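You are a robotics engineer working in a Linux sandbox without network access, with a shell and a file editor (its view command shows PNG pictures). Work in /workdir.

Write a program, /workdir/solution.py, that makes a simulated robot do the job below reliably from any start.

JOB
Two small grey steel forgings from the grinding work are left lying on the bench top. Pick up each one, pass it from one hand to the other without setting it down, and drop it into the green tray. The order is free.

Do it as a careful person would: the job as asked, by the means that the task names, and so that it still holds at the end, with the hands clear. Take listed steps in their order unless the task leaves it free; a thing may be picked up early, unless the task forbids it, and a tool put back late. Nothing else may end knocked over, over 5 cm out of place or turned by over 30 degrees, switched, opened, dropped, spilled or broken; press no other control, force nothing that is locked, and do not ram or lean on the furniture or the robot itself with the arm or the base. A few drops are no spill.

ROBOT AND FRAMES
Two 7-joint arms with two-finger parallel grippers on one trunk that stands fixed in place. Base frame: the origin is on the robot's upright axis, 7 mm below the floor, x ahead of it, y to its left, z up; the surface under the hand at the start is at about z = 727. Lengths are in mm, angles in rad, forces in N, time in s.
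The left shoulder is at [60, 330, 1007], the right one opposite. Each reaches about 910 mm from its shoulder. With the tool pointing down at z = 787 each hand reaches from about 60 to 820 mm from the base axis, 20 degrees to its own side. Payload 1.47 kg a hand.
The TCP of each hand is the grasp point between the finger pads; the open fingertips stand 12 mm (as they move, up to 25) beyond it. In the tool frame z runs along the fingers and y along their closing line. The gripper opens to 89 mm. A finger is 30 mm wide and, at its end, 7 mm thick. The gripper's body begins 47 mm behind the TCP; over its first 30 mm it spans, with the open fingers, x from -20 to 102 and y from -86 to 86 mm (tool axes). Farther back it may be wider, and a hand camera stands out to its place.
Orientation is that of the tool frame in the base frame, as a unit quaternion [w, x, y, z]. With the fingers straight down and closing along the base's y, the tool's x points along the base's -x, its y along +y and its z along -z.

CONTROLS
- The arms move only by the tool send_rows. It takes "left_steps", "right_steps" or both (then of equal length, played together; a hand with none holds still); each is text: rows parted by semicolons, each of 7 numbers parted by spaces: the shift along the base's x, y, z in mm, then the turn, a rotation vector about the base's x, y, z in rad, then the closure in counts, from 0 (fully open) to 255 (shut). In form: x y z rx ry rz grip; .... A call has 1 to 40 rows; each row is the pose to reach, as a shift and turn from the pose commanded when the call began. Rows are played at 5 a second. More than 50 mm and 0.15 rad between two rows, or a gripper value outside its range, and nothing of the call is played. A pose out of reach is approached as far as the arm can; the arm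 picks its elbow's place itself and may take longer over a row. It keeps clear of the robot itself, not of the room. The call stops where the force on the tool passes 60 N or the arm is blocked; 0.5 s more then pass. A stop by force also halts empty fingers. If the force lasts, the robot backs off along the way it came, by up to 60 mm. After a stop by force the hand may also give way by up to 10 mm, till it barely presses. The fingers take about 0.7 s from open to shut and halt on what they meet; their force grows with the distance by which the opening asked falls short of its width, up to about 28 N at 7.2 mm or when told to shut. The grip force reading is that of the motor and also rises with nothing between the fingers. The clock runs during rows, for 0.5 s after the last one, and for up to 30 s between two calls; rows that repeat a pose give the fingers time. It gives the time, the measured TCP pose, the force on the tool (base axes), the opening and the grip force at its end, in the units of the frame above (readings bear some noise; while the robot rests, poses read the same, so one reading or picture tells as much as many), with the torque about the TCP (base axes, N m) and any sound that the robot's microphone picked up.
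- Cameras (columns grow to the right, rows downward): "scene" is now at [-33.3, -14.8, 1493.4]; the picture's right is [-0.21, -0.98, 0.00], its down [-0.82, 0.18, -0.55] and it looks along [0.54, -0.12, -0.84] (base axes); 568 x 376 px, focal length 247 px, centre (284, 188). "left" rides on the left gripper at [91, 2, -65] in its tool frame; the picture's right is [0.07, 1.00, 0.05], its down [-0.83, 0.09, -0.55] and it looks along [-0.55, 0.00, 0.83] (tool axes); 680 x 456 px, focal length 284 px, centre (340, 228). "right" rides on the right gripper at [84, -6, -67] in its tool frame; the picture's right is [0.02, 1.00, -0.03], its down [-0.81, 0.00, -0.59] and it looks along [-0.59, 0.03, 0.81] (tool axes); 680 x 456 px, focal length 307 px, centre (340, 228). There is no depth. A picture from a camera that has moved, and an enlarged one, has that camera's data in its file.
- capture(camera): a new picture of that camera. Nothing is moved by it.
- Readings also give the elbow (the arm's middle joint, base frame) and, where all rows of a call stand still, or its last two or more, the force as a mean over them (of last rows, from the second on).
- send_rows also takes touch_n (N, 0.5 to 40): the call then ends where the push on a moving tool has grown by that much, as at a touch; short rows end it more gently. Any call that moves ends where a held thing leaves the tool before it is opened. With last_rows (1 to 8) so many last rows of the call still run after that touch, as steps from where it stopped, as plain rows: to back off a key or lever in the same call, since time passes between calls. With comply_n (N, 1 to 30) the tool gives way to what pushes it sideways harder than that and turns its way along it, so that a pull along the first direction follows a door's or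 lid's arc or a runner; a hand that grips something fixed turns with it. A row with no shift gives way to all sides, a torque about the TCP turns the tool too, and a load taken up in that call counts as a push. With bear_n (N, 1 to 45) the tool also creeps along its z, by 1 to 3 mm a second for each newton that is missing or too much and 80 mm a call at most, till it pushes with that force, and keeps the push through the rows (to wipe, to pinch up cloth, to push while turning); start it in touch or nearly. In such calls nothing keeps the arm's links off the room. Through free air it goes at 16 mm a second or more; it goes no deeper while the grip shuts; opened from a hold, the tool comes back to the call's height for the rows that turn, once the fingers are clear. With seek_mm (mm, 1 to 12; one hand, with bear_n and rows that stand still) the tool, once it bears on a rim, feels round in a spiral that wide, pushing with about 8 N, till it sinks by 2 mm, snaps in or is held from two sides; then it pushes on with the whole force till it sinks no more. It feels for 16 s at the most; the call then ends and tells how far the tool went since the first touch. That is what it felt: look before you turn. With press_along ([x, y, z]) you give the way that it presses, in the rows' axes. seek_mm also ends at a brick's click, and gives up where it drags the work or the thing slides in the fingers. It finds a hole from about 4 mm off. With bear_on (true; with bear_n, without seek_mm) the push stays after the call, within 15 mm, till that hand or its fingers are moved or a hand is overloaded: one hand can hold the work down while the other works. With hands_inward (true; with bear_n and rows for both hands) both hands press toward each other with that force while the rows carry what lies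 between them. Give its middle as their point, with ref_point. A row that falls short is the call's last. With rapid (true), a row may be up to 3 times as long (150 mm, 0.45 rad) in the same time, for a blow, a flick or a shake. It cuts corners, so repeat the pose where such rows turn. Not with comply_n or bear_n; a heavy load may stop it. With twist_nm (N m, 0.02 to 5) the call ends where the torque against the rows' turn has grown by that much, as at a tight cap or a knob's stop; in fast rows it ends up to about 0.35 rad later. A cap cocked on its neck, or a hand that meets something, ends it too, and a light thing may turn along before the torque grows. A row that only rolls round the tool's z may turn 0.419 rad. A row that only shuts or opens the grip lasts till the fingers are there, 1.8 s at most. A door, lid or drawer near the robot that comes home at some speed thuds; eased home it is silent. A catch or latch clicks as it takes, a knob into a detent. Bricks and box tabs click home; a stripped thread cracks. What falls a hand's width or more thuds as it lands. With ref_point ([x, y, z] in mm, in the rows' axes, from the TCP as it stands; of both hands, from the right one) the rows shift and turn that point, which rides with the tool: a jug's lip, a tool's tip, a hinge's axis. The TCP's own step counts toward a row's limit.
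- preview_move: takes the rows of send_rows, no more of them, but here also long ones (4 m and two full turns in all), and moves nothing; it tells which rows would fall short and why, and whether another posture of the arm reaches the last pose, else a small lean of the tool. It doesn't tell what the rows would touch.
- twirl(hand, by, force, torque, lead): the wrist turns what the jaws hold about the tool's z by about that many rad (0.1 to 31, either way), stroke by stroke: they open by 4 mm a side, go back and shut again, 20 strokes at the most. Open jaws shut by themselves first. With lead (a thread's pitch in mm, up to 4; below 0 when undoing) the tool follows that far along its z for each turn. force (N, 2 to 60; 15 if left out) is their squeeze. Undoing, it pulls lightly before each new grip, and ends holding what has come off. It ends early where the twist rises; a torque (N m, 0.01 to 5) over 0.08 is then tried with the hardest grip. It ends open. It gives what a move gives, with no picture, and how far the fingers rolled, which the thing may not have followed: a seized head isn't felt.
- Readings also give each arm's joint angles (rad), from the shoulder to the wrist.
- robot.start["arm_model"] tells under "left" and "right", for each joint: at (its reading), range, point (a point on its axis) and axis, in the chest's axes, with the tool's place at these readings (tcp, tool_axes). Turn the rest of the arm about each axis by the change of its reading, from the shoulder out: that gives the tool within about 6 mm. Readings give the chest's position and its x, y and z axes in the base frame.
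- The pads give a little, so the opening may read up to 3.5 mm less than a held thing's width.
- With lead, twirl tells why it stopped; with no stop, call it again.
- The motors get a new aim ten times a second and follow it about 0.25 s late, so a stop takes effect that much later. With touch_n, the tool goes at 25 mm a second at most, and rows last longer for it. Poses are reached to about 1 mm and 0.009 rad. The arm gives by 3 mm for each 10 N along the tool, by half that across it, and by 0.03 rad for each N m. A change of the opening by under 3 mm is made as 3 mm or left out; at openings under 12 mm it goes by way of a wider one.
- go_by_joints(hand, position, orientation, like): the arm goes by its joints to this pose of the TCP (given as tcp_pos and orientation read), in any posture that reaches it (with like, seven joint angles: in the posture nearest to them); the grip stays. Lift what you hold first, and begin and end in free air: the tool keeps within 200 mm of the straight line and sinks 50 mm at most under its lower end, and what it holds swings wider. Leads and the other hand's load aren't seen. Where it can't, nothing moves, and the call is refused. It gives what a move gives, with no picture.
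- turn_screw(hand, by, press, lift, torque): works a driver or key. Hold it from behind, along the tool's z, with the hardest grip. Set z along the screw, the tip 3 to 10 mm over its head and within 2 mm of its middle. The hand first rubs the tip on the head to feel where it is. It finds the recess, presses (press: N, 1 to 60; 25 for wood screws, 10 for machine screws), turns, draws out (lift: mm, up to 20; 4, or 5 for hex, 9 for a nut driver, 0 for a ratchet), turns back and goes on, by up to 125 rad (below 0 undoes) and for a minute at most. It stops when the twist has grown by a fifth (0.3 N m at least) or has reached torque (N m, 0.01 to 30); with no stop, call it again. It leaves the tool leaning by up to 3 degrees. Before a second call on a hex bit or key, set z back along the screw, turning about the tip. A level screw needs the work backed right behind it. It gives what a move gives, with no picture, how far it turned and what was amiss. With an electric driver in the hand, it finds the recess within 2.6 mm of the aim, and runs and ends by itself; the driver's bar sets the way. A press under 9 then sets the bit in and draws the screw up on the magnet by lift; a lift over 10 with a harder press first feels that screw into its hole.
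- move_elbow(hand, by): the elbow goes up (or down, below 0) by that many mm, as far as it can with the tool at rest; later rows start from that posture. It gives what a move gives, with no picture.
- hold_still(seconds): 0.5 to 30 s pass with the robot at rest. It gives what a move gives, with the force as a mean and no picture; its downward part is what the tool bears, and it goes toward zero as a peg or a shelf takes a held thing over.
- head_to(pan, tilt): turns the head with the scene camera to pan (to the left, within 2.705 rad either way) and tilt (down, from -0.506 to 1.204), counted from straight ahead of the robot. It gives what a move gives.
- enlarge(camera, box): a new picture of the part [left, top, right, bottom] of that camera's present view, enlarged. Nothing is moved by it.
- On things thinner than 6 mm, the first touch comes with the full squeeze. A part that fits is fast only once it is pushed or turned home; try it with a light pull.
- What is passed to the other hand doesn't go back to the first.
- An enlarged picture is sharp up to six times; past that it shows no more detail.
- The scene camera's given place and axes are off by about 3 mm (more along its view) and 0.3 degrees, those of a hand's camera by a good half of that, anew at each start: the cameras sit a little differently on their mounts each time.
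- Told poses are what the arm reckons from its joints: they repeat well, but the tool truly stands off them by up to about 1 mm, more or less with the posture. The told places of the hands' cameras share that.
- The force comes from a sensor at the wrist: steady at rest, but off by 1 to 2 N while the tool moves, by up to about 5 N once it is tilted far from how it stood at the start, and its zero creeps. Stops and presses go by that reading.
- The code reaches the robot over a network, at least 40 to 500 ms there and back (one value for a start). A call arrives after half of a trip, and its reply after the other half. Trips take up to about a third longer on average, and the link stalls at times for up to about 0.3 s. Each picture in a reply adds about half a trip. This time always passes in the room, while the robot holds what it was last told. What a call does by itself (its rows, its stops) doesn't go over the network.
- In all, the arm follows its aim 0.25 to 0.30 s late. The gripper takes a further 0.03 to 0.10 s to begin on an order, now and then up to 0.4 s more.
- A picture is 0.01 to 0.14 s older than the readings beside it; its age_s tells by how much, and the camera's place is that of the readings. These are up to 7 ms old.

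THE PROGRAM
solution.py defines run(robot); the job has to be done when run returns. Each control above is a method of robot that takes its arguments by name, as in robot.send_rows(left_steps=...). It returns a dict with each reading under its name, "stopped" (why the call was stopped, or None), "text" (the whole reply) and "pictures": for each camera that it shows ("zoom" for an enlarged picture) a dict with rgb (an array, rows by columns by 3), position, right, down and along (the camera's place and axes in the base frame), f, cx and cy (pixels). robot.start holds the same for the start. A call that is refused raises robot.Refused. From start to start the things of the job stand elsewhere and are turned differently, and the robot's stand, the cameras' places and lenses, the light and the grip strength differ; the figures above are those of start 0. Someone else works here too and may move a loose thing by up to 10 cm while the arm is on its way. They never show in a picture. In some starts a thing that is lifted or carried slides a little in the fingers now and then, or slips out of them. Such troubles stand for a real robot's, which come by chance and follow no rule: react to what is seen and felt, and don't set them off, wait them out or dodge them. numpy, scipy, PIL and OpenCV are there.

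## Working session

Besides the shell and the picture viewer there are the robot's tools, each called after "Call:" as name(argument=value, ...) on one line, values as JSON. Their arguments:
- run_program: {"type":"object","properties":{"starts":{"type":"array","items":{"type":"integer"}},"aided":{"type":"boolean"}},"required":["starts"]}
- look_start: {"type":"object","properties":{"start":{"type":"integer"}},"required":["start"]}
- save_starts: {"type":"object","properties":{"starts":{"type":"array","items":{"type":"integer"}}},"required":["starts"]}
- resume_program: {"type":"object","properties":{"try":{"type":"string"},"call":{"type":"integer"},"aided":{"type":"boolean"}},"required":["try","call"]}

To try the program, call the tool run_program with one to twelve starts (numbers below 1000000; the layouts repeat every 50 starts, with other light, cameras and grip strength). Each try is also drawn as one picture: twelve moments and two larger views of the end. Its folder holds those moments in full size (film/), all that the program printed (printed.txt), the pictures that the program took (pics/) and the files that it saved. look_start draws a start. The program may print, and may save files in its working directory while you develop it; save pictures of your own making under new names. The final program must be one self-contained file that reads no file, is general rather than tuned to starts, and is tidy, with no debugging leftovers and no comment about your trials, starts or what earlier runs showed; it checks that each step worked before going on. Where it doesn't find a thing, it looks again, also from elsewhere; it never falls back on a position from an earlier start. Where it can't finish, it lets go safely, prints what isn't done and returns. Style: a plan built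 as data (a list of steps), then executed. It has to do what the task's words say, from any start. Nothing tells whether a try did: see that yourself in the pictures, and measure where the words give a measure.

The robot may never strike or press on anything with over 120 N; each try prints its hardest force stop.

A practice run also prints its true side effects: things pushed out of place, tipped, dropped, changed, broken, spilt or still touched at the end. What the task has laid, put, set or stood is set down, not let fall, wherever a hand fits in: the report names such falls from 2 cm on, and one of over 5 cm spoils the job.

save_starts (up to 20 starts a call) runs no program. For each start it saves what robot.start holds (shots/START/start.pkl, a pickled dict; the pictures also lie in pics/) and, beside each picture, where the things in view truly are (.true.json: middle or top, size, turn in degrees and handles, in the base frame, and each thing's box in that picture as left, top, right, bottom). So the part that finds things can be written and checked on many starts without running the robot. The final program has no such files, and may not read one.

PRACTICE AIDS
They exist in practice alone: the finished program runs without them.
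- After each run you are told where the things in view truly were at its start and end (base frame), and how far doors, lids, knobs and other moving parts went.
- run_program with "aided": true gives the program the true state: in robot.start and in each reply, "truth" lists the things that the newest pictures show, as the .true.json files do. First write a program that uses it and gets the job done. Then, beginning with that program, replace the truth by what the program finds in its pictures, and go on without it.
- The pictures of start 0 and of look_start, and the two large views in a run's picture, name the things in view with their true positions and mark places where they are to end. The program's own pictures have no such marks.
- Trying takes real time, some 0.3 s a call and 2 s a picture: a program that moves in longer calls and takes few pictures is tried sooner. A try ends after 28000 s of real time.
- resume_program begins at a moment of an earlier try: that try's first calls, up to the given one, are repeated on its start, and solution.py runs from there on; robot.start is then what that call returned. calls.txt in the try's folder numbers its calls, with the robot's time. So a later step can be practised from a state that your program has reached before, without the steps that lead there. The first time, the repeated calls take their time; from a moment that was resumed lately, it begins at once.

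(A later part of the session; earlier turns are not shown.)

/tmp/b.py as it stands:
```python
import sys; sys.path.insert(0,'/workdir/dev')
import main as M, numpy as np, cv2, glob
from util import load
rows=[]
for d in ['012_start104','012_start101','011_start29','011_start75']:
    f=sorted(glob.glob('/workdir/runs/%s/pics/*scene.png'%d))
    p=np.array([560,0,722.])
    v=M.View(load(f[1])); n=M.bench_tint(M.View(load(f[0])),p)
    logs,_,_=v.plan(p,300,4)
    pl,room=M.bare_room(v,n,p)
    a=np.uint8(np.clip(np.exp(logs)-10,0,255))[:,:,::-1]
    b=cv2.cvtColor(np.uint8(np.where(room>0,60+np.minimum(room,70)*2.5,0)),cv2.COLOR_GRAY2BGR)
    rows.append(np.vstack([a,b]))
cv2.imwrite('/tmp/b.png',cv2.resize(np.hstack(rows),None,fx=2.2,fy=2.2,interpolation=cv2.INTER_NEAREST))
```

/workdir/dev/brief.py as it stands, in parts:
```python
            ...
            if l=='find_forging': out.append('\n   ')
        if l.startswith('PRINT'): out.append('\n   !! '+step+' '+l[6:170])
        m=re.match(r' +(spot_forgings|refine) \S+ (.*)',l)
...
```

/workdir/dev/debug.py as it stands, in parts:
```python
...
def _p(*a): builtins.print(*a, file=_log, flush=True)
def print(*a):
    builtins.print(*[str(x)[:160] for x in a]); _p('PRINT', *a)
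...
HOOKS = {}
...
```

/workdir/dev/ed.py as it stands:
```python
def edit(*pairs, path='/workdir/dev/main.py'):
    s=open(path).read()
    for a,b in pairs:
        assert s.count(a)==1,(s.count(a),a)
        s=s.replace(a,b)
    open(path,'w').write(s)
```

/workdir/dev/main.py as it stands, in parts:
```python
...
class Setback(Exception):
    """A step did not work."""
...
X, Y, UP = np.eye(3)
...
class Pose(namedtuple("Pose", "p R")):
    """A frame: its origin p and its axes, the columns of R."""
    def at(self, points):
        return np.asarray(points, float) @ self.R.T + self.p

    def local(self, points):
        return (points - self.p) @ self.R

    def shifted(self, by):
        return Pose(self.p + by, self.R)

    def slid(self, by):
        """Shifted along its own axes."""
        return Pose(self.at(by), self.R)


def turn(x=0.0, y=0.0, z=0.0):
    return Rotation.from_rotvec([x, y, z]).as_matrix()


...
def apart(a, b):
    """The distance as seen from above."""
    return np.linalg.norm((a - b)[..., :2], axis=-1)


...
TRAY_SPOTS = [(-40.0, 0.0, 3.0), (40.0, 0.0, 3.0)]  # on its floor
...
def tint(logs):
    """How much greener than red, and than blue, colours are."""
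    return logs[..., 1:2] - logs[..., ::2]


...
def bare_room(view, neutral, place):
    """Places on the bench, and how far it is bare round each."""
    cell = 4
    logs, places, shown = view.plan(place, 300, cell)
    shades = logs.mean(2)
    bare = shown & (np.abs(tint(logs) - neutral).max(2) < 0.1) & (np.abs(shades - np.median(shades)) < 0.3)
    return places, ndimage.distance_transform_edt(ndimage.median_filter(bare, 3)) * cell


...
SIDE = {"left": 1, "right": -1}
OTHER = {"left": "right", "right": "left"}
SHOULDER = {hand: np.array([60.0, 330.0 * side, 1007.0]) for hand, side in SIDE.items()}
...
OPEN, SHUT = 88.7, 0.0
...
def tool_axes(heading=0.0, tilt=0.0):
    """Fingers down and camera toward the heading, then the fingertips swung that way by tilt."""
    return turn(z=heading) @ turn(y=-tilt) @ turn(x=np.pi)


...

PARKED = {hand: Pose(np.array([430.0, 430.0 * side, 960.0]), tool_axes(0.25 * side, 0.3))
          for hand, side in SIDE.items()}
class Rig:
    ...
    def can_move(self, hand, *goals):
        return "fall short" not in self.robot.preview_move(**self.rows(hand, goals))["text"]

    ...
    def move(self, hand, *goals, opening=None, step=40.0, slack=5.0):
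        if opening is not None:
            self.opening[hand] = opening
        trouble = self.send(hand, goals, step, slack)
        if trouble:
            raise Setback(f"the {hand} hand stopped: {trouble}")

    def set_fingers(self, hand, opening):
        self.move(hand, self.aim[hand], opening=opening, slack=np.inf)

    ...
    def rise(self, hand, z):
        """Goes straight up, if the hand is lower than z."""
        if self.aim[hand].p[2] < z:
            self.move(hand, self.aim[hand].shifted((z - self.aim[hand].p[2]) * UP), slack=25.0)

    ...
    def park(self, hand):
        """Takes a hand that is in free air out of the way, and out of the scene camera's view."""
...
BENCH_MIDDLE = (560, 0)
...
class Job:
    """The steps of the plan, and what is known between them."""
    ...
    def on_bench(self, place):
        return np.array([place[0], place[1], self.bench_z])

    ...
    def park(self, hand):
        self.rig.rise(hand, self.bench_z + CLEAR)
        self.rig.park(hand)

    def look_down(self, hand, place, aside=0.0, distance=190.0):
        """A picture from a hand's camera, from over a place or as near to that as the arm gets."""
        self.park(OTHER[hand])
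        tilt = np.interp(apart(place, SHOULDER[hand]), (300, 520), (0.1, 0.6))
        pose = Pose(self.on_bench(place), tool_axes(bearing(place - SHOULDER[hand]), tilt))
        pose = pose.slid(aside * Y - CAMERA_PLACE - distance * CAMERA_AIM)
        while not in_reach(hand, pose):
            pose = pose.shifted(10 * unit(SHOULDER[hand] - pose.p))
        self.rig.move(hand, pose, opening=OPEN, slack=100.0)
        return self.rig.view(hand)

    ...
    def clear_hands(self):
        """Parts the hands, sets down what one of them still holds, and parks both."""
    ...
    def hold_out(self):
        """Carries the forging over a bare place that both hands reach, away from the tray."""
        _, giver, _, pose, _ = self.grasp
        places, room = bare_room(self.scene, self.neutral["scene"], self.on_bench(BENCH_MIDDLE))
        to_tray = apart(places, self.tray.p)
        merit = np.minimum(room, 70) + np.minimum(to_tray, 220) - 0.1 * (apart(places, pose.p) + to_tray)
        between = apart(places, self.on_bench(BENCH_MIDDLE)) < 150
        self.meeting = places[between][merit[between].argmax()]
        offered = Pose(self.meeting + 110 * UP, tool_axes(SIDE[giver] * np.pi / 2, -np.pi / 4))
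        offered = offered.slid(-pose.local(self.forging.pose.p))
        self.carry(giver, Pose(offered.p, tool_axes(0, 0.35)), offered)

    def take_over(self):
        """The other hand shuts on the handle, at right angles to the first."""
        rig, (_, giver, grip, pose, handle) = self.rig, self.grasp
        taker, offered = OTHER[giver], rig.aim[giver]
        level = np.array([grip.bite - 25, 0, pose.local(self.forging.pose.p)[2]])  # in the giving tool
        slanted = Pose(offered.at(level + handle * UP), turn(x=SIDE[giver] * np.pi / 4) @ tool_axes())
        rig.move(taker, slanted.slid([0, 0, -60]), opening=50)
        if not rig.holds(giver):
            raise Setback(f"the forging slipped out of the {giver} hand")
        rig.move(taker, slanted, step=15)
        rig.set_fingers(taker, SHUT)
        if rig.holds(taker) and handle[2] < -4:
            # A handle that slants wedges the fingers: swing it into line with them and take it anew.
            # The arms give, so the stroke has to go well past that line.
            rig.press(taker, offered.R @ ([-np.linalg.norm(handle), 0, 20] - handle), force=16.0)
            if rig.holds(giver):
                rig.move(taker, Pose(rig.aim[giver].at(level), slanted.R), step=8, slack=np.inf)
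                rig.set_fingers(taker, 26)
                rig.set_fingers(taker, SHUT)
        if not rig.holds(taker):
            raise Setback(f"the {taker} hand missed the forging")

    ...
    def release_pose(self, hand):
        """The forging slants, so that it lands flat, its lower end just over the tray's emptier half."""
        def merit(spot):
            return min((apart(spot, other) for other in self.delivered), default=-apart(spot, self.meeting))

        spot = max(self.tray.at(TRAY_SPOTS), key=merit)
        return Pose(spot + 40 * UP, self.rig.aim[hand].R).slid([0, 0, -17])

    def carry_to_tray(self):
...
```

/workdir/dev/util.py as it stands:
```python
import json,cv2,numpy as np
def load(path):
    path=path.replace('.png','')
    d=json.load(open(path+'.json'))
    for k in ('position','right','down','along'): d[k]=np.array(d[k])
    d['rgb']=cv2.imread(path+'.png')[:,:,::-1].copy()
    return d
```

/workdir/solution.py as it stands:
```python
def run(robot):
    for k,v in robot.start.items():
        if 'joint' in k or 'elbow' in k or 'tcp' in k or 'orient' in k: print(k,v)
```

View /tmp/b.png

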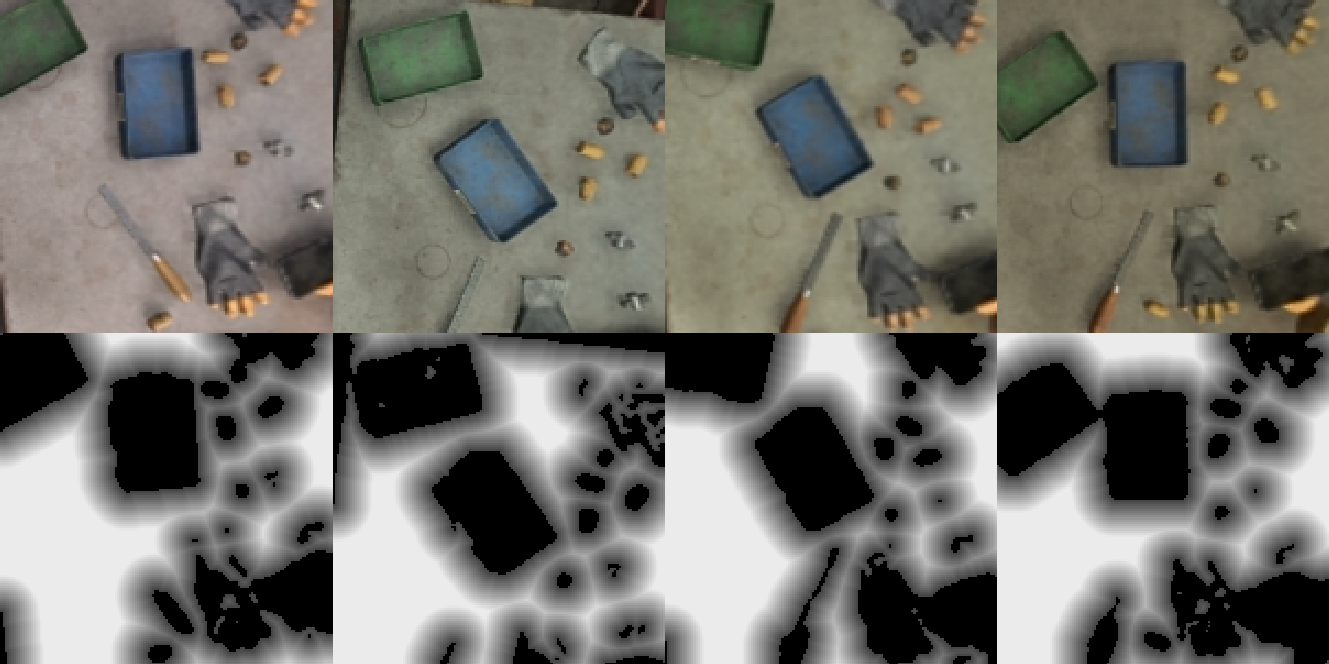

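```bash
cd /workdir/dev && python - <<'E'
from ed import edit
edit(
('''    bare = shown & (np.abs(tint(logs) - neutral).max(2) < 0.1) & (np.abs(shades - np.median(shades)) < 0.3)
    return places, ndimage.distance_transform_edt(ndimage.median_filter(bare, 3)) * cell
''','''    grey = (np.abs(tint(logs) - neutral).max(2) < 0.1) & (np.abs(shades - np.median(shades)) < 0.3)
    even = np.abs(shades - ndimage.median_filter(shades, 15)) < 0.08
    return places, ndimage.distance_transform_edt(ndimage.median_filter(shown & grey & even, 3)) * cell
'''),
('''        tilt = np.interp(apart(place, SHOULDER[hand]), (300, 520), (0.1, 0.6))
''','''        tilt = np.interp(apart(place, SHOULDER[hand]), (500, 850), (0.2, 0.6))  # keeps the wrist bent
'''),
('''PARKED = {hand''','''# The two sides of the V in which the hands meet; their closing lines cross.
GIVING = {hand: tool_axes(side * np.pi / 2, -np.pi / 4) for hand, side in SIDE.items()}
TAKING = {hand: turn(x=-side * np.pi / 4) @ tool_axes() for hand, side in SIDE.items()}
PARKED = {hand'''),
('''        offered = Pose(self.meeting + 110 * UP, tool_axes(SIDE[giver] * np.pi / 2, -np.pi / 4))
        offered = offered.slid(-pose.local(self.forging.pose.p))
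''','''        offered = Pose(self.meeting + 110 * UP, GIVING[giver]).slid(-pose.local(self.forging.pose.p))
'''),
("turn(x=SIDE[giver] * np.pi / 4) @ tool_axes())","TAKING[taker])"),
("Pose(rig.aim[giver].at(level), slanted.R)","Pose(rig.aim[giver].at(level), TAKING[taker])"),
('''        spot = max(self.tray.at(TRAY_SPOTS), key=merit)
        return Pose(spot + 40 * UP, self.rig.aim[hand].R).slid([0, 0, -17])
''','''        for spot in sorted(self.tray.at(TRAY_SPOTS), key=merit, reverse=True):
            for swing in (0.0, 0.5, -0.5, 1.0, -1.0):
                pose = Pose(spot + 40 * UP, turn(z=-SIDE[hand] * swing) @ TAKING[hand]).slid([0, 0, -17])
                if self.rig.can_move(hand, pose.shifted(70 * UP), pose):
                    return pose
        raise Setback("the tray is out of reach")
'''),
)
E
python /tmp/b.py
cat > /tmp/t.py <<'E'

def run(robot):
    job=Job(robot); rig=job.rig; job.bench_z=710.
    job.clear_hands()
    for giver in SIDE:
        taker=OTHER[giver]
        for a in np.arange(8)*np.pi/4:
            m=job.on_bench(BENCH_MIDDLE)+150*np.array([np.cos(a),np.sin(a),0])
            offered=Pose(m+110*UP,GIVING[giver]).slid([9,0,-20])
            try:
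                rig.move(giver,Pose(np.array([760,60*SIDE[giver],810.]),tool_axes(-0.3*SIDE[giver],0.4)))
                rig.move(giver,Pose(offered.p,tool_axes(0,0.35)),offered)
                s=Pose(offered.at([-43,0,15]),TAKING[taker])
                rig.move(taker,s.slid([0,0,-60]),s,opening=50)
                print(giver,m[:2].round(),'ok',np.round(rig.readings[giver+'_joint angles'],1),np.round(rig.readings[taker+'_joint angles'],1))
            except Setback as e: print(giver,m[:2].round(),e,rig.readings['text'][-250:])
            rig.move(giver,rig.aim[giver].slid([30,0,-70]),slack=99); job.park(giver)
            if a==np.pi/2:
                for x in range(200,680,60):
                    row=''
                    for y in range(-340,200,75):
                        for k,swing in enumerate((0.0, 0.5, -0.5, 1.0, -1.0)):
                            pose = Pose(np.array([x,y,753.]), turn(z=-SIDE[taker] * swing) @ TAKING[taker]).slid([0, 0, -17])
                            if rig.can_move(taker, pose.shifted(70 * UP), pose): break
                        else: k='X'
                        row+=str(k)
                    print('release',taker,x,row)
            job.park(taker)
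E
cd /workdir; cat dev/main.py /tmp/t.py > solution.py
```

```text
(no output)
```

View /tmp/b.png

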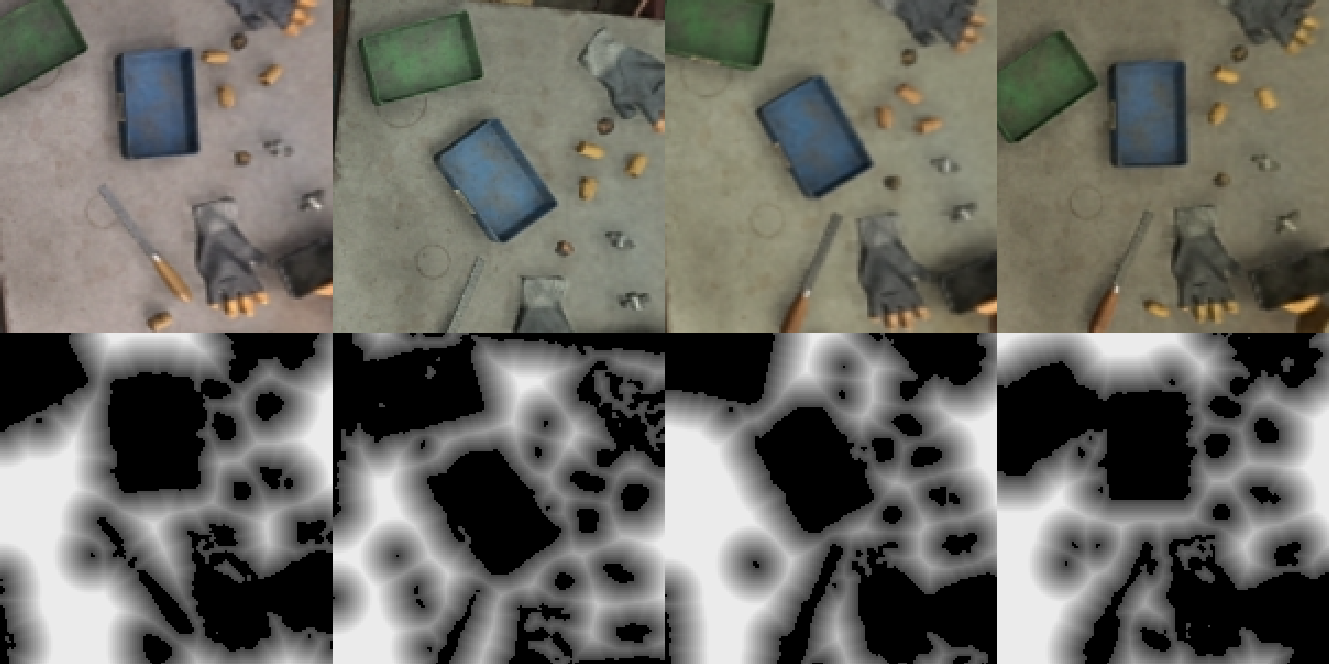

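Call:
run_program(starts=[75], aided=true)

```text
start 75: the program ran to its end; ended at 324 s after 233 calls; force stops 0; side effects: none; picture: runs/014_start75/film.png
truly, at the start (base frame, mm): rocker forging middle [789.0, 94.0, 718.0], turned -54.0 degrees; green tray for ground parts middle [323.0, -148.0, 724.0], turned 145.0 degrees; rocker forging middle [749.0, -15.0, 718.0], turned 9.0 degrees; blackened wad of tape middle [701.0, -215.0, 719.0], turned -90.0 degrees; taped finger guard middle [676.0, -175.0, 718.0], turned 20.0 degrees; right work glove middle [743.0, -303.0, 717.0]; taped finger guard middle [659.0, -103.0, 718.0], turned 115.0 degrees; blue tray for rough parts middle [527.0, -101.0, 724.0], turned -91.0 degrees; taped finger guard middle [747.0, -134.0, 718.0], turned -118.0 degrees; flat file middle [486.0, 188.0, 718.0], turned -64.0 degrees; taped finger guard middle [551.0, 252.0, 718.0], turned 23.0 degrees; left work glove middle [629.0, 170.0, 717.0]; blackened wad of tape middle [669.0, 17.0, 718.0], turned -99.0 degrees; spanner middle [631.0, 329.0, 714.0], turned -1.0 degrees
truly, at the end (base frame, mm): rocker forging middle [789.0, 94.0, 718.0], turned -54.0 degrees; green tray for ground parts middle [323.0, -148.0, 724.0], turned 145.0 degrees; rocker forging middle [749.0, -15.0, 718.0], turned 9.0 degrees; flat file middle [486.0, 188.0, 718.0], turned -64.0 degrees; taped finger guard middle [551.0, 252.0, 718.0], turned 23.0 degrees; spanner middle [631.0, 329.0, 714.0], turned -1.0 degrees; left bench drawer middle [375.0, 475.0, 601.0], slid to 0.0 (shut 0.0, open 280.0); folded lime sack middle [739.0, 457.0, 714.0], its own corners [[596.0, 529.0, 711.0], [596.0, 527.0, 713.0],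 [598.0, 527.0, 715.0], [599.0, 529.0, 718.0]], 26% lying open; left work glove middle [629.0, 170.0, 717.0]; right work glove middle [743.0, -303.0, 717.0]; blue tray for rough parts middle [527.0, -101.0, 724.0], turned -91.0 degrees; blackened wad of tape middle [701.0, -215.0, 719.0], turned -90.0 degrees; taped finger guard middle [676.0, -175.0, 718.0], turned 20.0 degrees
truly, parts that move: left bench drawer slides from 0 (shut) to 280 (open) mm: 0 at the start, 0 to 0 on the way, 0 at the end; phone side key slides from 0 (shut) to 1 (open) mm: -0 at the start, -0 to -0 on the way, -0 at the end; right bench drawer slides from 0 (shut) to 280 (open) mm: 0 at the start, 0 to 0 on the way, 0 at the end
left [710.   0.] ok [0.  1.  0.4 1.2 0.6 0.9 1.4] [ 0.1  0.9  0.2  1.2  0.7  0.9 -0.2]
left [666. 106.] ok [-0.2  0.7  0.3  1.6  0.7  0.9  1.2] [ 0.3  0.9  0.3  1.3  0.7  0.8 -0.1]
left [560. 150.] ok [-0.2  0.4  0.3  2.1  0.9  0.9  0.9] [ 0.4  0.7  0.3  1.7  0.9  0.6 -0.2]
release right 200 01110000
release right 260 00000000
release right 320 00000000
release right 380 00000000
release right 440 00000000
release right 500 00000000
release right 560 00000000
release right 620 00000000
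left [454. 106.] ok [0.2 0.2 0.  2.4 1.2 0.8 0.8] [ 0.5  0.3  0.2  2.1  1.3  0.5 -0.5]
left [410.   0.] ok [0.4 0.1 0.2 2.4 1.4 0.6 0.8] [ 0.5  0.1  0.   2.5  1.4  0.7 -0.7]
left [ 454. -106.] ok [0.1 0.5 0.7 2.1 1.2 0.4 1.1] [ 0.3  0.1 -0.1  2.4  1.2  0.9 -0.7]
left [ 560. -150.] ok [0.2 0.7 0.5 1.7 0.8 0.4 1.4] [ 0.1  0.4 -0.   2.   1.   1.  -0.7]
left [ 666. -106.] ok [0.2 1.  0.4 1.3 0.6 0.7 1.5] [ 0.   0.7  0.1  1.6  0.9  1.  -0.4]
right [710.   0.] ok [0.  1.  0.4 1.2 0.6 0.9 1.4] [ 0.1  0.9  0.2  1.2  0.7  0.9 -0.2]
right [666. 106.] ok [0.2 0.9 0.4 1.3 0.6 0.7 1.5] [ 0.   0.7  0.1  1.6  0.9  1.  -0.4]
right [560. 150.] ok [0.2 0.7 0.5 1.7 0.8 0.4 1.4] [ 0.1  0.4 -0.   2.   1.   1.  -0.7]
release left 200 00000011
release left 260 00000000
release left 320 00000000
release left 380 00000000
release left 440 00000000
release left 500 00000000
release left 560 00000000
release left 620 20000000
right [454. 106.] ok [0.1 0.5 0.7 2.1 1.2 0.4 1.1] [ 0.3  0.1 -0.1  2.4  1.2  0.9 -0.7]
right [410.   0.] ok [0.4 0.1 0.2 2.4 1.4 0.6 0.8] [ 0.5  0.1  0.   2.5  1.4  0.7 -0.7]
right [ 454. -106.] ok [ 0.2  0.2 -0.   2.4  1.2  0.8  0.8] [ 0.5  0.4  0.2  2.1  1.3  0.5 -0.5]
right [ 560. -150.] ok [-0.2  0.4  0.3  2.1  0.9  0.9  0.9] [ 0.4  0.7  0.3  1.7  0.9  0.6 -0.2]
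right [ 666. -106.] ok [-0.2  0.7  0.4  1.6  0.7  0.9  1.2] [ 0.3  0.9  0.3  1.3  0.7  0.8 -0.1]
```

```bash
cd /workdir/dev && python - <<'E'
from ed import edit
edit(
('''            for swing in (0.0, 0.5, -0.5, 1.0, -1.0):
                pose = Pose(spot + 40 * UP, turn(z=-SIDE[hand] * swing) @ TAKING[hand]).slid([0, 0, -17])
''','''            # The wrist swings forward to stay clear of the trunk, or back to reach far.
            easiest = np.interp(apart(spot, SHOULDER[hand]), (200, 400, 700, 850), (0.8, 0, 0, -0.6))
            for swing in easiest + np.array([0, 0.4, -0.4]):
                pose = Pose(spot + 40 * UP, turn(z=-SIDE[hand] * swing) @ TAKING[hand]).slid([0, 0, -17])
'''),
)
E
cat > chaos.py <<'E'

# ======================= fault injection
def _lose(job, hand):
    _p('      CHAOS lose', hand); job.rig.set_fingers(hand, 60); job.rig.set_fingers(hand, SHUT)
def _once(name, f, skip=0):
    n = [0]; old = HOOKS.get(name)
    def g(job):
        if old: old(job)
        n[0] += 1
        if n[0] == skip + 1: f(job)
    HOOKS[name] = g
def _giver(job): _lose(job, job.grasp.hand)
def _taker(job): _lose(job, OTHER[job.grasp.hand])
def _over(name, dx=0, dy=0, h=80):
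    def f(job):
        t = [t for t in job.robot.start['truth'] if name in t['name']][0]
        hand = job.grasp.hand
        job.rig.move(hand, Pose(job.on_bench(t['centre']) + [dx, dy, 110], tool_axes(0, 0.3)), Pose(job.on_bench(t['centre']) + [dx, dy, h], tool_axes(0, 0.3)))
        _lose(job, hand); job.rig.rise(hand, job.bench_z + 110)
    return f
E
cat > /tmp/s.py <<'E'
_once('take_over', _giver)
_once('carry_to_tray', _taker)
_once('drop', _taker)
_once('hold_out', _giver, 3)
E
sed -i "s/if l.startswith('PRINT'): out/if l.startswith('PRINT') and 'PRINT Done' not in l: out/" brief.py
cd /workdir; cat dev/main.py dev/debug.py dev/chaos.py /tmp/s.py > solution.py
```

```text
(no output)
```

Call:
run_program(starts=[104,106,107,108], aided=true)

```text
start 104: the program ran to its end; ended at 468 s after 188 calls; force stops 0; side effects: none; picture: runs/015_start104/film.png
truly, at the start (base frame, mm): rocker forging middle [819.0, 65.0, 732.0], turned -49.0 degrees; green tray for ground parts middle [294.0, -211.0, 739.0], turned -28.0 degrees; rocker forging middle [757.0, -29.0, 732.0], turned 2.0 degrees; flat file middle [516.0, 140.0, 733.0], turned -126.0 degrees; taped finger guard middle [545.0, 281.0, 733.0], turned -28.0 degrees; left work glove middle [661.0, 169.0, 731.0]; blue tray for rough parts middle [531.0, -108.0, 739.0], turned -94.0 degrees; taped finger guard middle [644.0, -194.0, 733.0], turned 4.0 degrees; blackened wad of tape middle [694.0, -10.0, 733.0], turned -146.0 degrees; spanner middle [677.0, 330.0, 729.0], turned -7.0 degrees; taped finger guard middle [662.0, -123.0, 733.0], turned 81.0 degrees; blackened wad of tape middle [686.0, -221.0, 734.0], turned -97.0 degrees; right bench drawer middle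 [383.0, -24.0, 615.0], slid to 0.0 (shut 0.0, open 280.0)
truly, at the end (base frame, mm): rocker forging middle [297.0, -166.0, 736.0], turned 3.0 degrees; green tray for ground parts middle [294.0, -211.0, 739.0], turned -28.0 degrees; rocker forging middle [330.0, -234.0, 736.0], turned -87.0 degrees; taped finger guard middle [545.0, 281.0, 733.0], turned -28.0 degrees; flat file middle [503.0, 159.0, 733.0], turned -131.0 degrees; left bench drawer middle [445.0, 502.0, 615.0], slid to 0.0 (shut 0.0, open 280.0); spanner middle [677.0, 330.0, 729.0], turned -7.0 degrees; right work glove middle [717.0, -314.0, 731.0]; taped finger guard middle [644.0, -194.0, 733.0], turned 4.0 degrees; blackened wad of tape middle [686.0, -221.0, 734.0], turned -97.0 degrees; blue tray for rough parts middle [531.0, -108.0, 739.0], turned -94.0 degrees; left work glove middle [661.0, 169.0, 731.0]; folded lime sack middle [805.0, 441.0, 729.0], its own corners [[672.0, 529.0, 726.0], [671.0, 528.0, 727.0], [673.0, 527.0, 730.0], [675.0, 529.0, 732.0]], 26% lying open; taped finger guard middle [662.0, -123.0, 733.0], turned 81.0 degrees
truly, parts that move: right bench drawer slides from 0 (shut) to 280 (open) mm: 0 at the start, 0 to 0 on the way, 0 at the end; left bench drawer slides from 0 (shut) to 280 (open) mm: 0 at the start, 0 to 0 on the way, 0 at the end; phone side key slides from 0 (shut) to 1 (open) mm: -0 at the start, -0 to -0 on the way, -0 at the end
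Setback: the forging slipped out of the right hand
Setback: the forging slipped out of the left hand
Setback: the fingers did not close squarely on the forging
Setback: the forging slipped out of the right hand
Done: pass one forging and drop it into the green tray
Setback: the forging slipped out of the right hand
Done: pass the other and drop it into the green tray
Done: take the hands clear

start 106: the program ran to its end; ended at 1321 s after 426 calls; force stops 0; side effects: none; picture: runs/015_start106/film.png
truly, at the start (base frame, mm): rocker forging middle [788.0, 72.0, 731.0], turned -54.0 degrees; green tray for ground parts middle [318.0, -251.0, 738.0], turned -114.0 degrees; rocker forging middle [756.0, -20.0, 731.0], turned 6.0 degrees; red stop button on the bench box middle [608.0, 788.0, 785.0], slid to -0.0 (shut 0.0, open 4.0); green start button on the bench box middle [661.0, 785.0, 785.0], slid to -0.0 (shut 0.0, open 4.0); emergency stop knob middle [726.0, 781.0, 801.0], slid to 0.0 (shut 0.0, open 8.0); taped finger guard middle [650.0, -176.0, 732.0], turned 21.0 degrees; blue tray for rough parts middle [505.0, -112.0, 738.0], turned -70.0 degrees; blackened wad of tape middle [696.0, -216.0, 733.0], turned -93.0 degrees; right work glove middle [733.0, -306.0, 730.0]; left bench drawer middle [411.0, 491.0, 614.0], slid to 0.0 (shut 0.0, open 280.0); taped finger guard middle [665.0, -111.0, 732.0], turned 32.0 degrees; taped finger guard middle [751.0, -148.0, 732.0], turned -120.0 degrees; folded lime sack middle [773.0, 453.0, 728.0], its own corners [[635.0, 532.0, 724.0], [635.0, 531.0, 726.0], [637.0, 531.0, 728.0], [638.0, 532.0, 731.0]], 26% lying open; taped finger guard middle [570.0, 277.0, 732.0], turned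 -23.0 degrees; spanner middle [657.0, 312.0, 727.0], turned -12.0 degrees
truly, at the end (base frame, mm): rocker forging middle [315.0, -178.0, 735.0], turned 42.0 degrees; green tray for ground parts middle [313.0, -248.0, 738.0], turned -111.0 degrees; rocker forging middle [423.0, -24.0, 731.0], turned -119.0 degrees; flat file middle [516.0, 188.0, 731.0], turned -74.0 degrees; taped finger guard middle [570.0, 277.0, 732.0], turned -23.0 degrees; spanner middle [657.0, 312.0, 727.0], turned -12.0 degrees; left bench drawer middle [411.0, 491.0, 614.0], slid to 0.0 (shut 0.0, open 280.0); blue tray for rough parts middle [506.0, -112.0, 738.0], turned -69.0 degrees; right work glove middle [733.0, -306.0, 730.0]; taped finger guard middle [650.0, -176.0, 732.0], turned 21.0 degrees; left work glove middle [647.0, 173.0, 730.0]; blackened wad of tape middle [696.0, -216.0, 733.0], turned -93.0 degrees; folded lime sack middle [773.0, 453.0, 728.0], its own corners [[635.0, 532.0, 724.0], [635.0, 531.0, 726.0], [637.0, 531.0, 728.0], [638.0, 532.0, 731.0]], 26% lying open
truly, parts that move: red stop button on the bench box slides from 0 (shut) to 4 (open) mm: -0 at the start, -0 to -0 on the way, -0 at the end; green start button on the bench box slides from 0 (shut) to 4 (open) mm: -0 at the start, -0 to -0 on the way, -0 at the end; emergency stop knob slides from 0 (shut) to 8 (open) mm: 0 at the start, 0 to 0 on the way, 0 at the end; left bench drawer slides from 0 (shut) to 280 (open) mm: 0 at the start, 0 to 0 on the way, 0 at the end; phone side key slides from 0 (shut) to 1 (open) mm: -0 at the start, -0 to -0 on the way, -0 at the end; right bench drawer slides from 0 (shut) to 280 (open) mm: 0 at the start, 0 to 0 on the way, 0 at the end
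Setback: the forging slipped out of the right hand
Setback: the forging slipped out of the left hand
Setback: the fingers did not close squarely on the forging
Setback: the fingers did not close squarely on the forging
Setback: the forging slipped out of the right hand
Done: pass one forging and drop it into the green tray
Setback: something is in the fingers' way
Setback: something is in the fingers' way
Setback: something is in the fingers' way
Setback: something is in the fingers' way
Setback: no forging is to be seen on the bench
Setback: no forging is to be seen on the bench
Setback: no forging is to be seen on the bench
Not done: pass the other and drop it into the green tray
Done: take the hands clear

start 107: the program ran to its end; ended at 399 s after 153 calls; force stops 0; side effects: finger cot was pushed out of place; picture: runs/015_start107/film.png
truly, at the start (base frame, mm): rocker forging middle [768.0, 163.0, 731.0], turned -26.0 degrees; green tray for ground parts middle [285.0, -4.0, 738.0], turned 109.0 degrees; rocker forging middle [738.0, 66.0, 731.0], turned 4.0 degrees; blue tray for rough parts middle [513.0, -28.0, 738.0], turned -92.0 degrees; flat file middle [482.0, 197.0, 731.0], turned -131.0 degrees; taped finger guard middle [619.0, -48.0, 732.0], turned 65.0 degrees; blackened wad of tape middle [672.0, -128.0, 733.0], turned -95.0 degrees; blackened wad of tape middle [591.0, 128.0, 732.0], turned -68.0 degrees; taped finger guard middle [519.0, 378.0, 732.0], turned -44.0 degrees; taped finger guard middle [694.0, -73.0, 732.0], turned -10.0 degrees; right work glove middle [706.0, -219.0, 730.0]; left work glove middle [637.0, 262.0, 730.0]; taped finger guard middle [687.0, -9.0, 732.0], turned -95.0 degrees
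truly, at the end (base frame, mm): rocker forging middle [290.0, 17.0, 735.0], turned -85.0 degrees; green tray for ground parts middle [285.0, -3.0, 738.0], turned 109.0 degrees; rocker forging middle [293.0, -26.0, 741.0], turned -125.0 degrees; taped finger guard middle [519.0, 378.0, 732.0], turned -44.0 degrees; flat file middle [482.0, 197.0, 731.0], turned -131.0 degrees; spanner middle [661.0, 416.0, 727.0], turned 0.0 degrees; left work glove middle [637.0, 262.0, 730.0]; left bench drawer middle [412.0, 589.0, 614.0], slid to 0.0 (shut 0.0, open 280.0); blackened wad of tape middle [591.0, 128.0, 732.0], turned -68.0 degrees; right work glove middle [706.0, -219.0, 730.0]; folded lime sack middle [773.0, 538.0, 728.0], its own corners [[637.0, 622.0, 724.0], [637.0, 621.0, 726.0], [639.0, 620.0, 728.0], [640.0, 622.0, 731.0]], 26% lying open; mobile phone middle [794.0, 269.0, 752.0], turned -113.0 degrees
truly, parts that move: left bench drawer slides from 0 (shut) to 280 (open) mm: 0 at the start, 0 to 0 on the way, 0 at the end; phone side key slides from 0 (shut) to 1 (open) mm: -0 at the start, -0 to -0 on the way, -0 at the end; right bench drawer slides from 0 (shut) to 280 (open) mm: 0 at the start, 0 to 0 on the way, 0 at the end
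Setback: the forging slipped out of the left hand
Setback: the forging slipped out of the right hand
Setback: the forging slipped out of the right hand
Done: pass one forging and drop it into the green tray
Setback: the forging slipped out of the left hand
Done: pass the other and drop it into the green tray
Done: take the hands clear

start 108: the program ran to its end; ended at 1508 s after 464 calls; force stops 0; side effects: rocker went back to the first hand; picture: runs/015_start108/film.png
truly, at the start (base frame, mm): rocker forging middle [781.0, 156.0, 732.0], turned -33.0 degrees; green tray for ground parts middle [368.0, -111.0, 739.0], turned 40.0 degrees; rocker forging middle [754.0, 63.0, 732.0], turned 14.0 degrees; flat file middle [484.0, 223.0, 732.0], turned -112.0 degrees; taped finger guard middle [468.0, 348.0, 733.0], turned 17.0 degrees; left work glove middle [616.0, 236.0, 731.0]; blackened wad of tape middle [583.0, 102.0, 733.0], turned -120.0 degrees; blue tray for rough parts middle [563.0, -42.0, 739.0], turned -84.0 degrees; spanner middle [642.0, 378.0, 728.0], turned 1.0 degrees; taped finger guard middle [697.0, -103.0, 733.0], turned 26.0 degrees; blackened wad of tape middle [726.0, -141.0, 734.0], turned -84.0 degrees
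truly, at the end (base frame, mm): rocker forging middle [390.0, -44.0, 736.0], turned -27.0 degrees; green tray for ground parts middle [370.0, -105.0, 739.0], turned 40.0 degrees; rocker forging middle [484.0, 180.0, 739.0], turned 92.0 degrees; taped finger guard middle [468.0, 348.0, 733.0], turned 17.0 degrees; flat file middle [483.0, 223.0, 732.0], turned -112.0 degrees; spanner middle [642.0, 378.0, 728.0], turned 1.0 degrees; left work glove middle [616.0, 236.0, 731.0]; folded lime sack middle [697.0, 532.0, 729.0], its own corners [[548.0, 589.0, 725.0], [548.0, 587.0, 727.0], [550.0, 587.0, 729.0], [551.0, 589.0, 732.0]], 26% lying open; left bench drawer middle [333.0, 513.0, 615.0], slid to 0.0 (shut 0.0, open 280.0); mobile phone middle [770.0, 272.0, 753.0], turned -102.0 degrees; orange tape roll middle [773.0, 296.0, 737.0], turned -84.0 degrees; phone side key middle [773.0, 232.0, 753.0], slid to -0.0 (shut 0.0, open 1.0)
truly, parts that move: left bench drawer slides from 0 (shut) to 280 (open) mm: 0 at the start, 0 to 0 on the way, 0 at the end; red stop button on the bench box slides from 0 (shut) to 4 (open) mm: -0 at the start, -0 to -0 on the way, -0 at the end; phone side key slides from 0 (shut) to 1 (open) mm: -0 at the start, -0 to -0 on the way, -0 at the end; right bench drawer slides from 0 (shut) to 280 (open) mm: 0 at the start, 0 to 0 on the way, 0 at the end
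Setback: the forging slipped out of the left hand
Setback: something is in the fingers' way
Setback: something is in the fingers' way
Setback: the forging slipped out of the right hand
Setback: the forging slipped out of the right hand
Done: pass one forging and drop it into the green tray
Setback: the forging slipped out of the left hand
Setback: no forging is to be seen on the bench
Setback: no forging is to be seen on the bench
Setback: no forging is to be seen on the bench
Setback: no forging is to be seen on the bench
Setback: no forging is to be seen on the bench
Setback: no forging is to be seen on the bench
Not done: pass the other and drop it into the green tray
Done: take the hands clear
```

```bash
cd /workdir && python dev/brief.py runs/015_* | cut -c1-330 | sed 's/\( ()\)\+/ ()../g'
```

```text
015_start104 
    (.79F .75F) (.83F .81F) (.88F .82F) r(.83F) R26 t0.25 dz2.3 h[-11 -0 21] w0.0/0N 
   !! take_over Setback: the forging slipped out of the right hand 
    (.77F) (.80F) r(.75F) R26 t0.10 dz0.4 h[-11 -1 18] w10.0/2N 
   !! carry_to_tray Setback: the forging slipped out of the left hand T() T() T(.63S) 
    ().. (.75F) (.88F) (.85F) r(.84F) R53 t0.77 
   !! pick_up Setback: the fingers did not close squarely on the forging T() T() T(.63S) 
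    (.89F) (.88F) r(.87F) L26 t0.50 dz1.6 h[-7 0 21] w16.1/0N w11.2/14N w11.2/5N w11.5/2N c[-1 -0 38] 
   !! drop Setback: the forging slipped out of the right hand T(.83f) 
    ().. (.79f .64f) (.74f) (.74f) r(.73f) R26 t0.10 dz3.9 
   !! hold_out Setback: the forging slipped out of the right hand 
    ().. (.83f .63f) (.75f) (.76f) r(.83f) R26 t0.10 dz2.0 h[-7 -1 19] w11.2/2N w11.2/1N w11.2/1N w11.2/0N c[0 0 36] T(.86f .80f)
015_start106 
    (.80F .73F) (.84F .75F) (.84F .80F) r(.82F) R26 t0.27 dz0.4 h[-7 -1 20] w0.0/1N 
   !! take_over Setback: the forging slipped out of the right hand 
    (.81F) (.81F) (.77F) r(.80F) R26 t0.10 dz1.5 h[-8 -0 19] w10.8/1N w9.6/2N w9.6/2N w9.6/1N 
   !! carry_to_tray Setback: the forging slipped out of the left hand T() T() T() 
    ().. (.72F) (.83F) (.86F) r(.78F) R53 t0.58 
   !! pick_up Setback: the fingers did not close squarely on the forging T() T() T() 
    (.84F) (.86F) r(.80F) R53 t0.72 
   !! pick_up Setback: the fingers did not close squarely on the forging T() T() T() 
    (.87F) (.85F) r(.79F) L26 t0.38 dz0.7 h[-7 0 22] w16.4/1N w11.2/13N w11.2/3N w11.2/2N c[0 0 36] 
   !! drop Setback: the forging slipped out of the right hand T(.85f) 
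    ().. (.84f .83f .64S) (.70f) (.63f) (.70f) r(.67f) R26 t0.10 
   !! pick_up Setback: something is in the fingers' way 
    (.71f) ().. (.84f .82f .64S) (.70f) (.63f) (.70f) r(.64f) R53 t0.10 
   !! pick_up Setback: something is in the fingers' way 
    (.69f) (.62f) (.70f) r(.63f) R26 t0.10 
   !! pick_up Setback: something is in the fingers' way 
    (.70f) ().. (.84f .82f .64S) (.70f) ().. (.62f) ().. (.73S .72S) ().. (.77f) (.62f) (.71f) r(.63f) R53 t0.10 
   !! pick_up Setback: something is in the fingers' way 
    (.69f) ().. (.84f .82f .64S) ().. (.73S) ().. (.77f) ().. 
   !! find_forging Setback: no forging is to be seen on the bench 
    (.70f) ().. (.84f .82f .64S) ().. (.73S .72S) ().. (.78f) ().. 
   !! find_forging Setback: no forging is to be seen on the bench 
    (.70f) ().. (.84f .82f .64S) ().. (.73S) ().. (.77f) ().. 
   !! find_forging Setback: no forging is to be seen on the bench 
   !! find_forging Not done: pass the other and drop it into the green tray
015_start107 
    (.84F .82F) (.80F .79F) (.90F .82F) r(.81F) L26 t0.13 dz1.9 h[-10 1 19] w0.0/0N 
   !! take_over Setback: the forging slipped out of the left hand 
    (.82f .77F) (.83f) r(.79f) L26 t0.13 dz2.7 h[-9 0 19] w13.7/1N w11.3/13N w11.3/2N w11.3/0N 
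   !! carry_to_tray Setback: the forging slipped out of the right hand T() T() T() 
    ().. (.82F .80F) (.87F) (.82F .81F) r(.85F) L26 t0.13 dz2.5 h[-10 1 19] w12.5/3N c[2 2 36] 
   !! drop Setback: the forging slipped out of the right hand T(.82f) 
    (.81F) (.90F) (.88F) r(.77F) L26 t0.10 dz1.0 
   !! hold_out Setback: the forging slipped out of the left hand 
    (.83F) (.83F) (.91F) r(.86F) L53 t0.10 dz0.3 h[-7 0 17] w15.1/0N c[-0 2 19] T(.78f .69s)
015_start108 
    (.86F .79F) (.90F .78F) (.89F .75F) r(.87F) L26 t0.23 dz-0.5 h[-10 1 18] w0.0/0N 
   !! take_over Setback: the forging slipped out of the left hand 
    (.88f) (.76f) r(.81f) L26 t0.10 
   !! pick_up Setback: something is in the fingers' way 
    (.87f) (.74f) r(.75f) L53 t0.10 
   !! pick_up Setback: something is in the fingers' way 
    (.87f) (.74f) r(.80f) L26 t0.10 dz0.1 h[-9 0 18] w9.9/3N 
   !! carry_to_tray Setback: the forging slipped out of the right hand T() T() T() 
    ().. (.79F) (.89F) (.88F) r(.90F) L26 t0.17 dz-2.1 w14.4/2N w11.2/14N w11.2/3N w11.2/1N c[2 -0 33] 
   !! drop Setback: the forging slipped out of the right hand T(.74F) 
    ().. (.84F .70S .68S) (.83F) (.70F) (.66F) (.71F) r(.71F) L26 t0.10 dz5.6 
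   !! hold_out Setback: the forging slipped out of the left hand 
    ().. (.84F .70S .68S) (.72F) (.69F) (.65s) ().. (.75F) ().. 
   !! find_forging Setback: no forging is to be seen on the bench 
    ().. (.84F .70S .68S) (.71F) (.70F) (.65s) ().. (.74F) ().. 
   !! find_forging Setback: no forging is to be seen on the bench 
    ().. (.84F .70S .68S) (.71F) (.68F) (.65S) ().. (.75F) ().. 
   !! find_forging Setback: no forging is to be seen on the bench 
    ().. (.84F .70S .68S) (.71F) (.69F) (.65S) ().. (.74F) ().. 
   !! find_forging Setback: no forging is to be seen on the bench 
    ().. (.84F .70S .68S) (.71F) (.69F) (.65S) ().. (.75F) ().. 
   !! find_forging Setback: no forging is to be seen on the bench 
    ().. (.84F .70S .68S) (.71F) (.69F) (.66S) ().. (.74F) ().. 
   !! find_forging Setback: no forging is to be seen on the bench 
   !! find_forging Not done: pass the other and drop it into the green tray
```

```bash
cd /workdir && cat > dev/falls.py <<'E'
import sys,re
for d in sys.argv[1:]:
    print('==',d)
    L=open(d+'/log.txt').read().split('\n')
    for l in L:
        if 'CHAOS' in l or 'meeting' in l or l.startswith('PRINT') or 'grasp' in l: print('\n  ',l.strip()[:60],end=' ')
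        for m in re.findall(r"\('(rocke|green)', \[(.*?)\], (\S+), (\S+)\)",l): print(m[0][0]+'('+m[1].replace('.0','').replace(' ','')+';'+m[2].replace('.0','')+';'+m[3]+')',end=' ')
    print()
E
python dev/falls.py runs/015_start108 runs/015_start106 runs/015_start104 | cut -c1-330 | grep -v "no forging"
```

```text
== runs/015_start108
g(368,-111,739;40;0) r(754,63,732;14;7) r(781,156,732;-33;7) 
   grasp left 26.0 tilt 0.23 seat [-9.  -0.  19.6] handle [-17. r(509,113,836;90;65) 
   meeting [508.  112.  724.2] 
   CHAOS lose left r(509,67,732;-131;173) 
   PRINT Setback: the forging slipped out of the left hand 
   grasp left 26.0 tilt 0.10 seat [-9.   0.  18.9] handle [-19. 
   PRINT Setback: something is in the fingers' way 
   grasp left 53.0 tilt 0.10 seat [-6.   0.  16.5] handle [-4.  
   PRINT Setback: something is in the fingers' way 
   grasp left 26.0 tilt 0.10 seat [-9.   0.  18.9] handle [-19. r(511,66,732;-131;173) r(509,66,802;-131;173) r(509,141,835;-90;136) 
   meeting [508.  140.  724.2] r(509,141,836;-90;136) r(509,140,835;-90;136) r(509,139,834;-90;136) 
   CHAOS lose right r(494,180,732;68;7) 
   PRINT Setback: the forging slipped out of the right hand 
   grasp left 26.0 tilt 0.17 seat [-9.  -0.  19.3] handle [-18. 
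   meeting [688.   76.  724.2] r(689,76,836;92;62) r(689,75,835;92;62) r(687,70,829;91;43) r(689,76,835;90;44) r(689,75,836;90;44) r(689,74,835;90;44) r(401,-75,826;90;44) 
   CHAOS lose right g(370,-105,739;40;0) r(390,-44,736;-27;7) 
   PRINT Setback: the forging slipped out of the right hand 
   PRINT Done: pass one forging and drop it into the green tray 
   grasp left 26.0 tilt 0.10 seat [-9.   0.  18.9] handle [-18. 
   CHAOS lose left 
   PRINT Setback: the forging slipped out of the left hand r(484,180,739;92;84) 
   PRINT Not done: pass the other and drop it into the green tr 
   PRINT Done: take the hands clear 
== runs/015_start106
g(318,-251,738;-114;0) r(756,-20,731;6;7) r(788,72,731;-54;7) 
   grasp right 26.0 tilt 0.27 seat [-9.  -0.  19.8] handle [-18 r(756,-19,731;0;6) r(756,-20,800;0;6) r(629,-53,831;-91;66) 
   meeting [628.  -52.  724.2] 
   CHAOS lose right r(599,-21,731;133;4) 
   PRINT Setback: the forging slipped out of the right hand 
   grasp right 26.0 tilt 0.10 seat [-9.  -0.  18.9] handle [-18 r(598,-22,731;129;4) r(597,-22,800;129;4) r(416,27,833;90;55) 
   meeting [416.   28.  724.2] r(417,26,834;90;54) r(415,31,828;90;44) r(416,31,828;89;44) r(415,31,827;90;44) r(415,31,829;90;44) r(415,30,829;90;44) 
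   CHAOS lose left r(423,-24,731;-119;173) 
   PRINT Setback: the forging slipped out of the left hand 
   grasp right 53.0 tilt 0.58 seat [-6.  -0.  20.2] handle [-3. 
   PRINT Setback: the fingers did not close squarely on the for r(799,73,731;-36;7) 
   grasp right 53.0 tilt 0.72 seat [-6.   0.  21.4] handle [-3. 
   PRINT Setback: the fingers did not close squarely on the for r(809,76,731;-20;7) 
   grasp left 26.0 tilt 0.38 seat [-9.  -0.  20.2] handle [-16. r(628,-52,832;90;73) 
   meeting [628.  -52.  723.8] r(629,-51,832;90;73) r(628,-51,832;90;72) r(627,-54,825;91;44) r(630,-50,831;90;44) r(629,-53,832;90;45) r(629,-52,832;90;44) r(628,-51,833;90;44) r(628,-51,832;90;44) r(324,-201,823;115;44) r(324,-201,824;115;44) 
   CHAOS lose right g(313,-248,738;-111;0) r(315,-178,735;42;173) 
   PRINT Setback: the forging slipped out of the right hand 
   PRINT Done: pass one forging and drop it into the green tray 
   grasp right 26.0 tilt 0.10 seat [-9.  -0.  18.9] handle [-19 
   PRINT Setback: something is in the fingers' way 
   grasp right 53.0 tilt 0.10 seat [-6.   0.  16.5] handle [-4. 
   PRINT Setback: something is in the fingers' way 
   grasp right 26.0 tilt 0.10 seat [-9.  -0.  18.9] handle [-19 
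   PRINT Setback: something is in the fingers' way 
   grasp right 53.0 tilt 0.10 seat [-6.   0.  16.5] handle [-4. 
   PRINT Setback: something is in the fingers' way 
   PRINT Not done: pass the other and drop it into the green tr 
   PRINT Done: take the hands clear 
== runs/015_start104
g(294,-211,739;-28;0) r(757,-29,732;2;7) r(819,65,732;-49;7) 
   grasp right 26.0 tilt 0.25 seat [-9.   0.  19.7] handle [-17 r(757,-28,732;3;7) r(756,-28,799;3;7) r(536,51,834;-90;66) 
   meeting [536.   48.  723.7] 
   CHAOS lose right r(521,95,732;-65;7) 
   PRINT Setback: the forging slipped out of the right hand 
   grasp right 26.0 tilt 0.10 seat [-9.  -0.  18.9] handle [-19 r(522,96,732;-66;7) r(523,95,802;-66;7) r(414,-7,836;90;44) 
   meeting [412.   -8.  723.7] r(413,-7,836;90;44) r(413,-6,835;90;44) 
   CHAOS lose left r(419,-51,732;-78;173) 
   PRINT Setback: the forging slipped out of the left hand 
   grasp right 53.0 tilt 0.77 seat [-6.   0.  21.8] handle [-2. r(829,64,732;-34;6) r(829,64,732;-34;7) 
   PRINT Setback: the fingers did not close squarely on the for 
   grasp left 26.0 tilt 0.50 seat [-9.  -0.  20.7] handle [-15. r(829,65,732;-34;7) r(829,65,801;-34;7) r(531,58,832;92;81) 
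   meeting [532.   56.  723.7] r(531,58,831;91;80) r(531,57,831;91;80) r(529,54,824;91;47) r(532,60,828;91;47) r(531,57,830;91;47) r(532,58,830;91;47) r(532,59,831;91;47) r(531,59,831;91;47) r(323,-216,822;111;46) 
   CHAOS lose right r(297,-166,736;3;173) 
   PRINT Setback: the forging slipped out of the right hand 
   PRINT Done: pass one forging and drop it into the green tray 
   grasp right 26.0 tilt 0.10 seat [-9.  -0.  18.9] handle [-19 r(420,-51,732;-78;173) r(419,-51,798;-78;173) 
   CHAOS lose right r(416,-22,733;-44;176) 
   PRINT Setback: the forging slipped out of the right hand 
   grasp right 26.0 tilt 0.10 seat [-9.  -0.  18.9] handle [-18 r(417,-22,733;-48;176) r(418,-23,800;-48;176) r(521,55,832;-90;134) 
   meeting [520.   56.  723.7] r(521,54,833;-90;134) r(519,59,827;-90;136) r(519,59,826;-90;136) r(518,59,826;-90;136) r(332,-239,823;-87;135) r(331,-239,823;-87;136) r(331,-239,823;-87;135) r(330,-239,823;-87;135) r(328,-242,783;-87;136) r(328,-242,753;-87;135) r(328,-237,748;-88;144) r(330,-234,736;-87;176) 
   PRINT Done: pass the other and drop it into the green tray 
   PRINT Done: take the hands clear 
```

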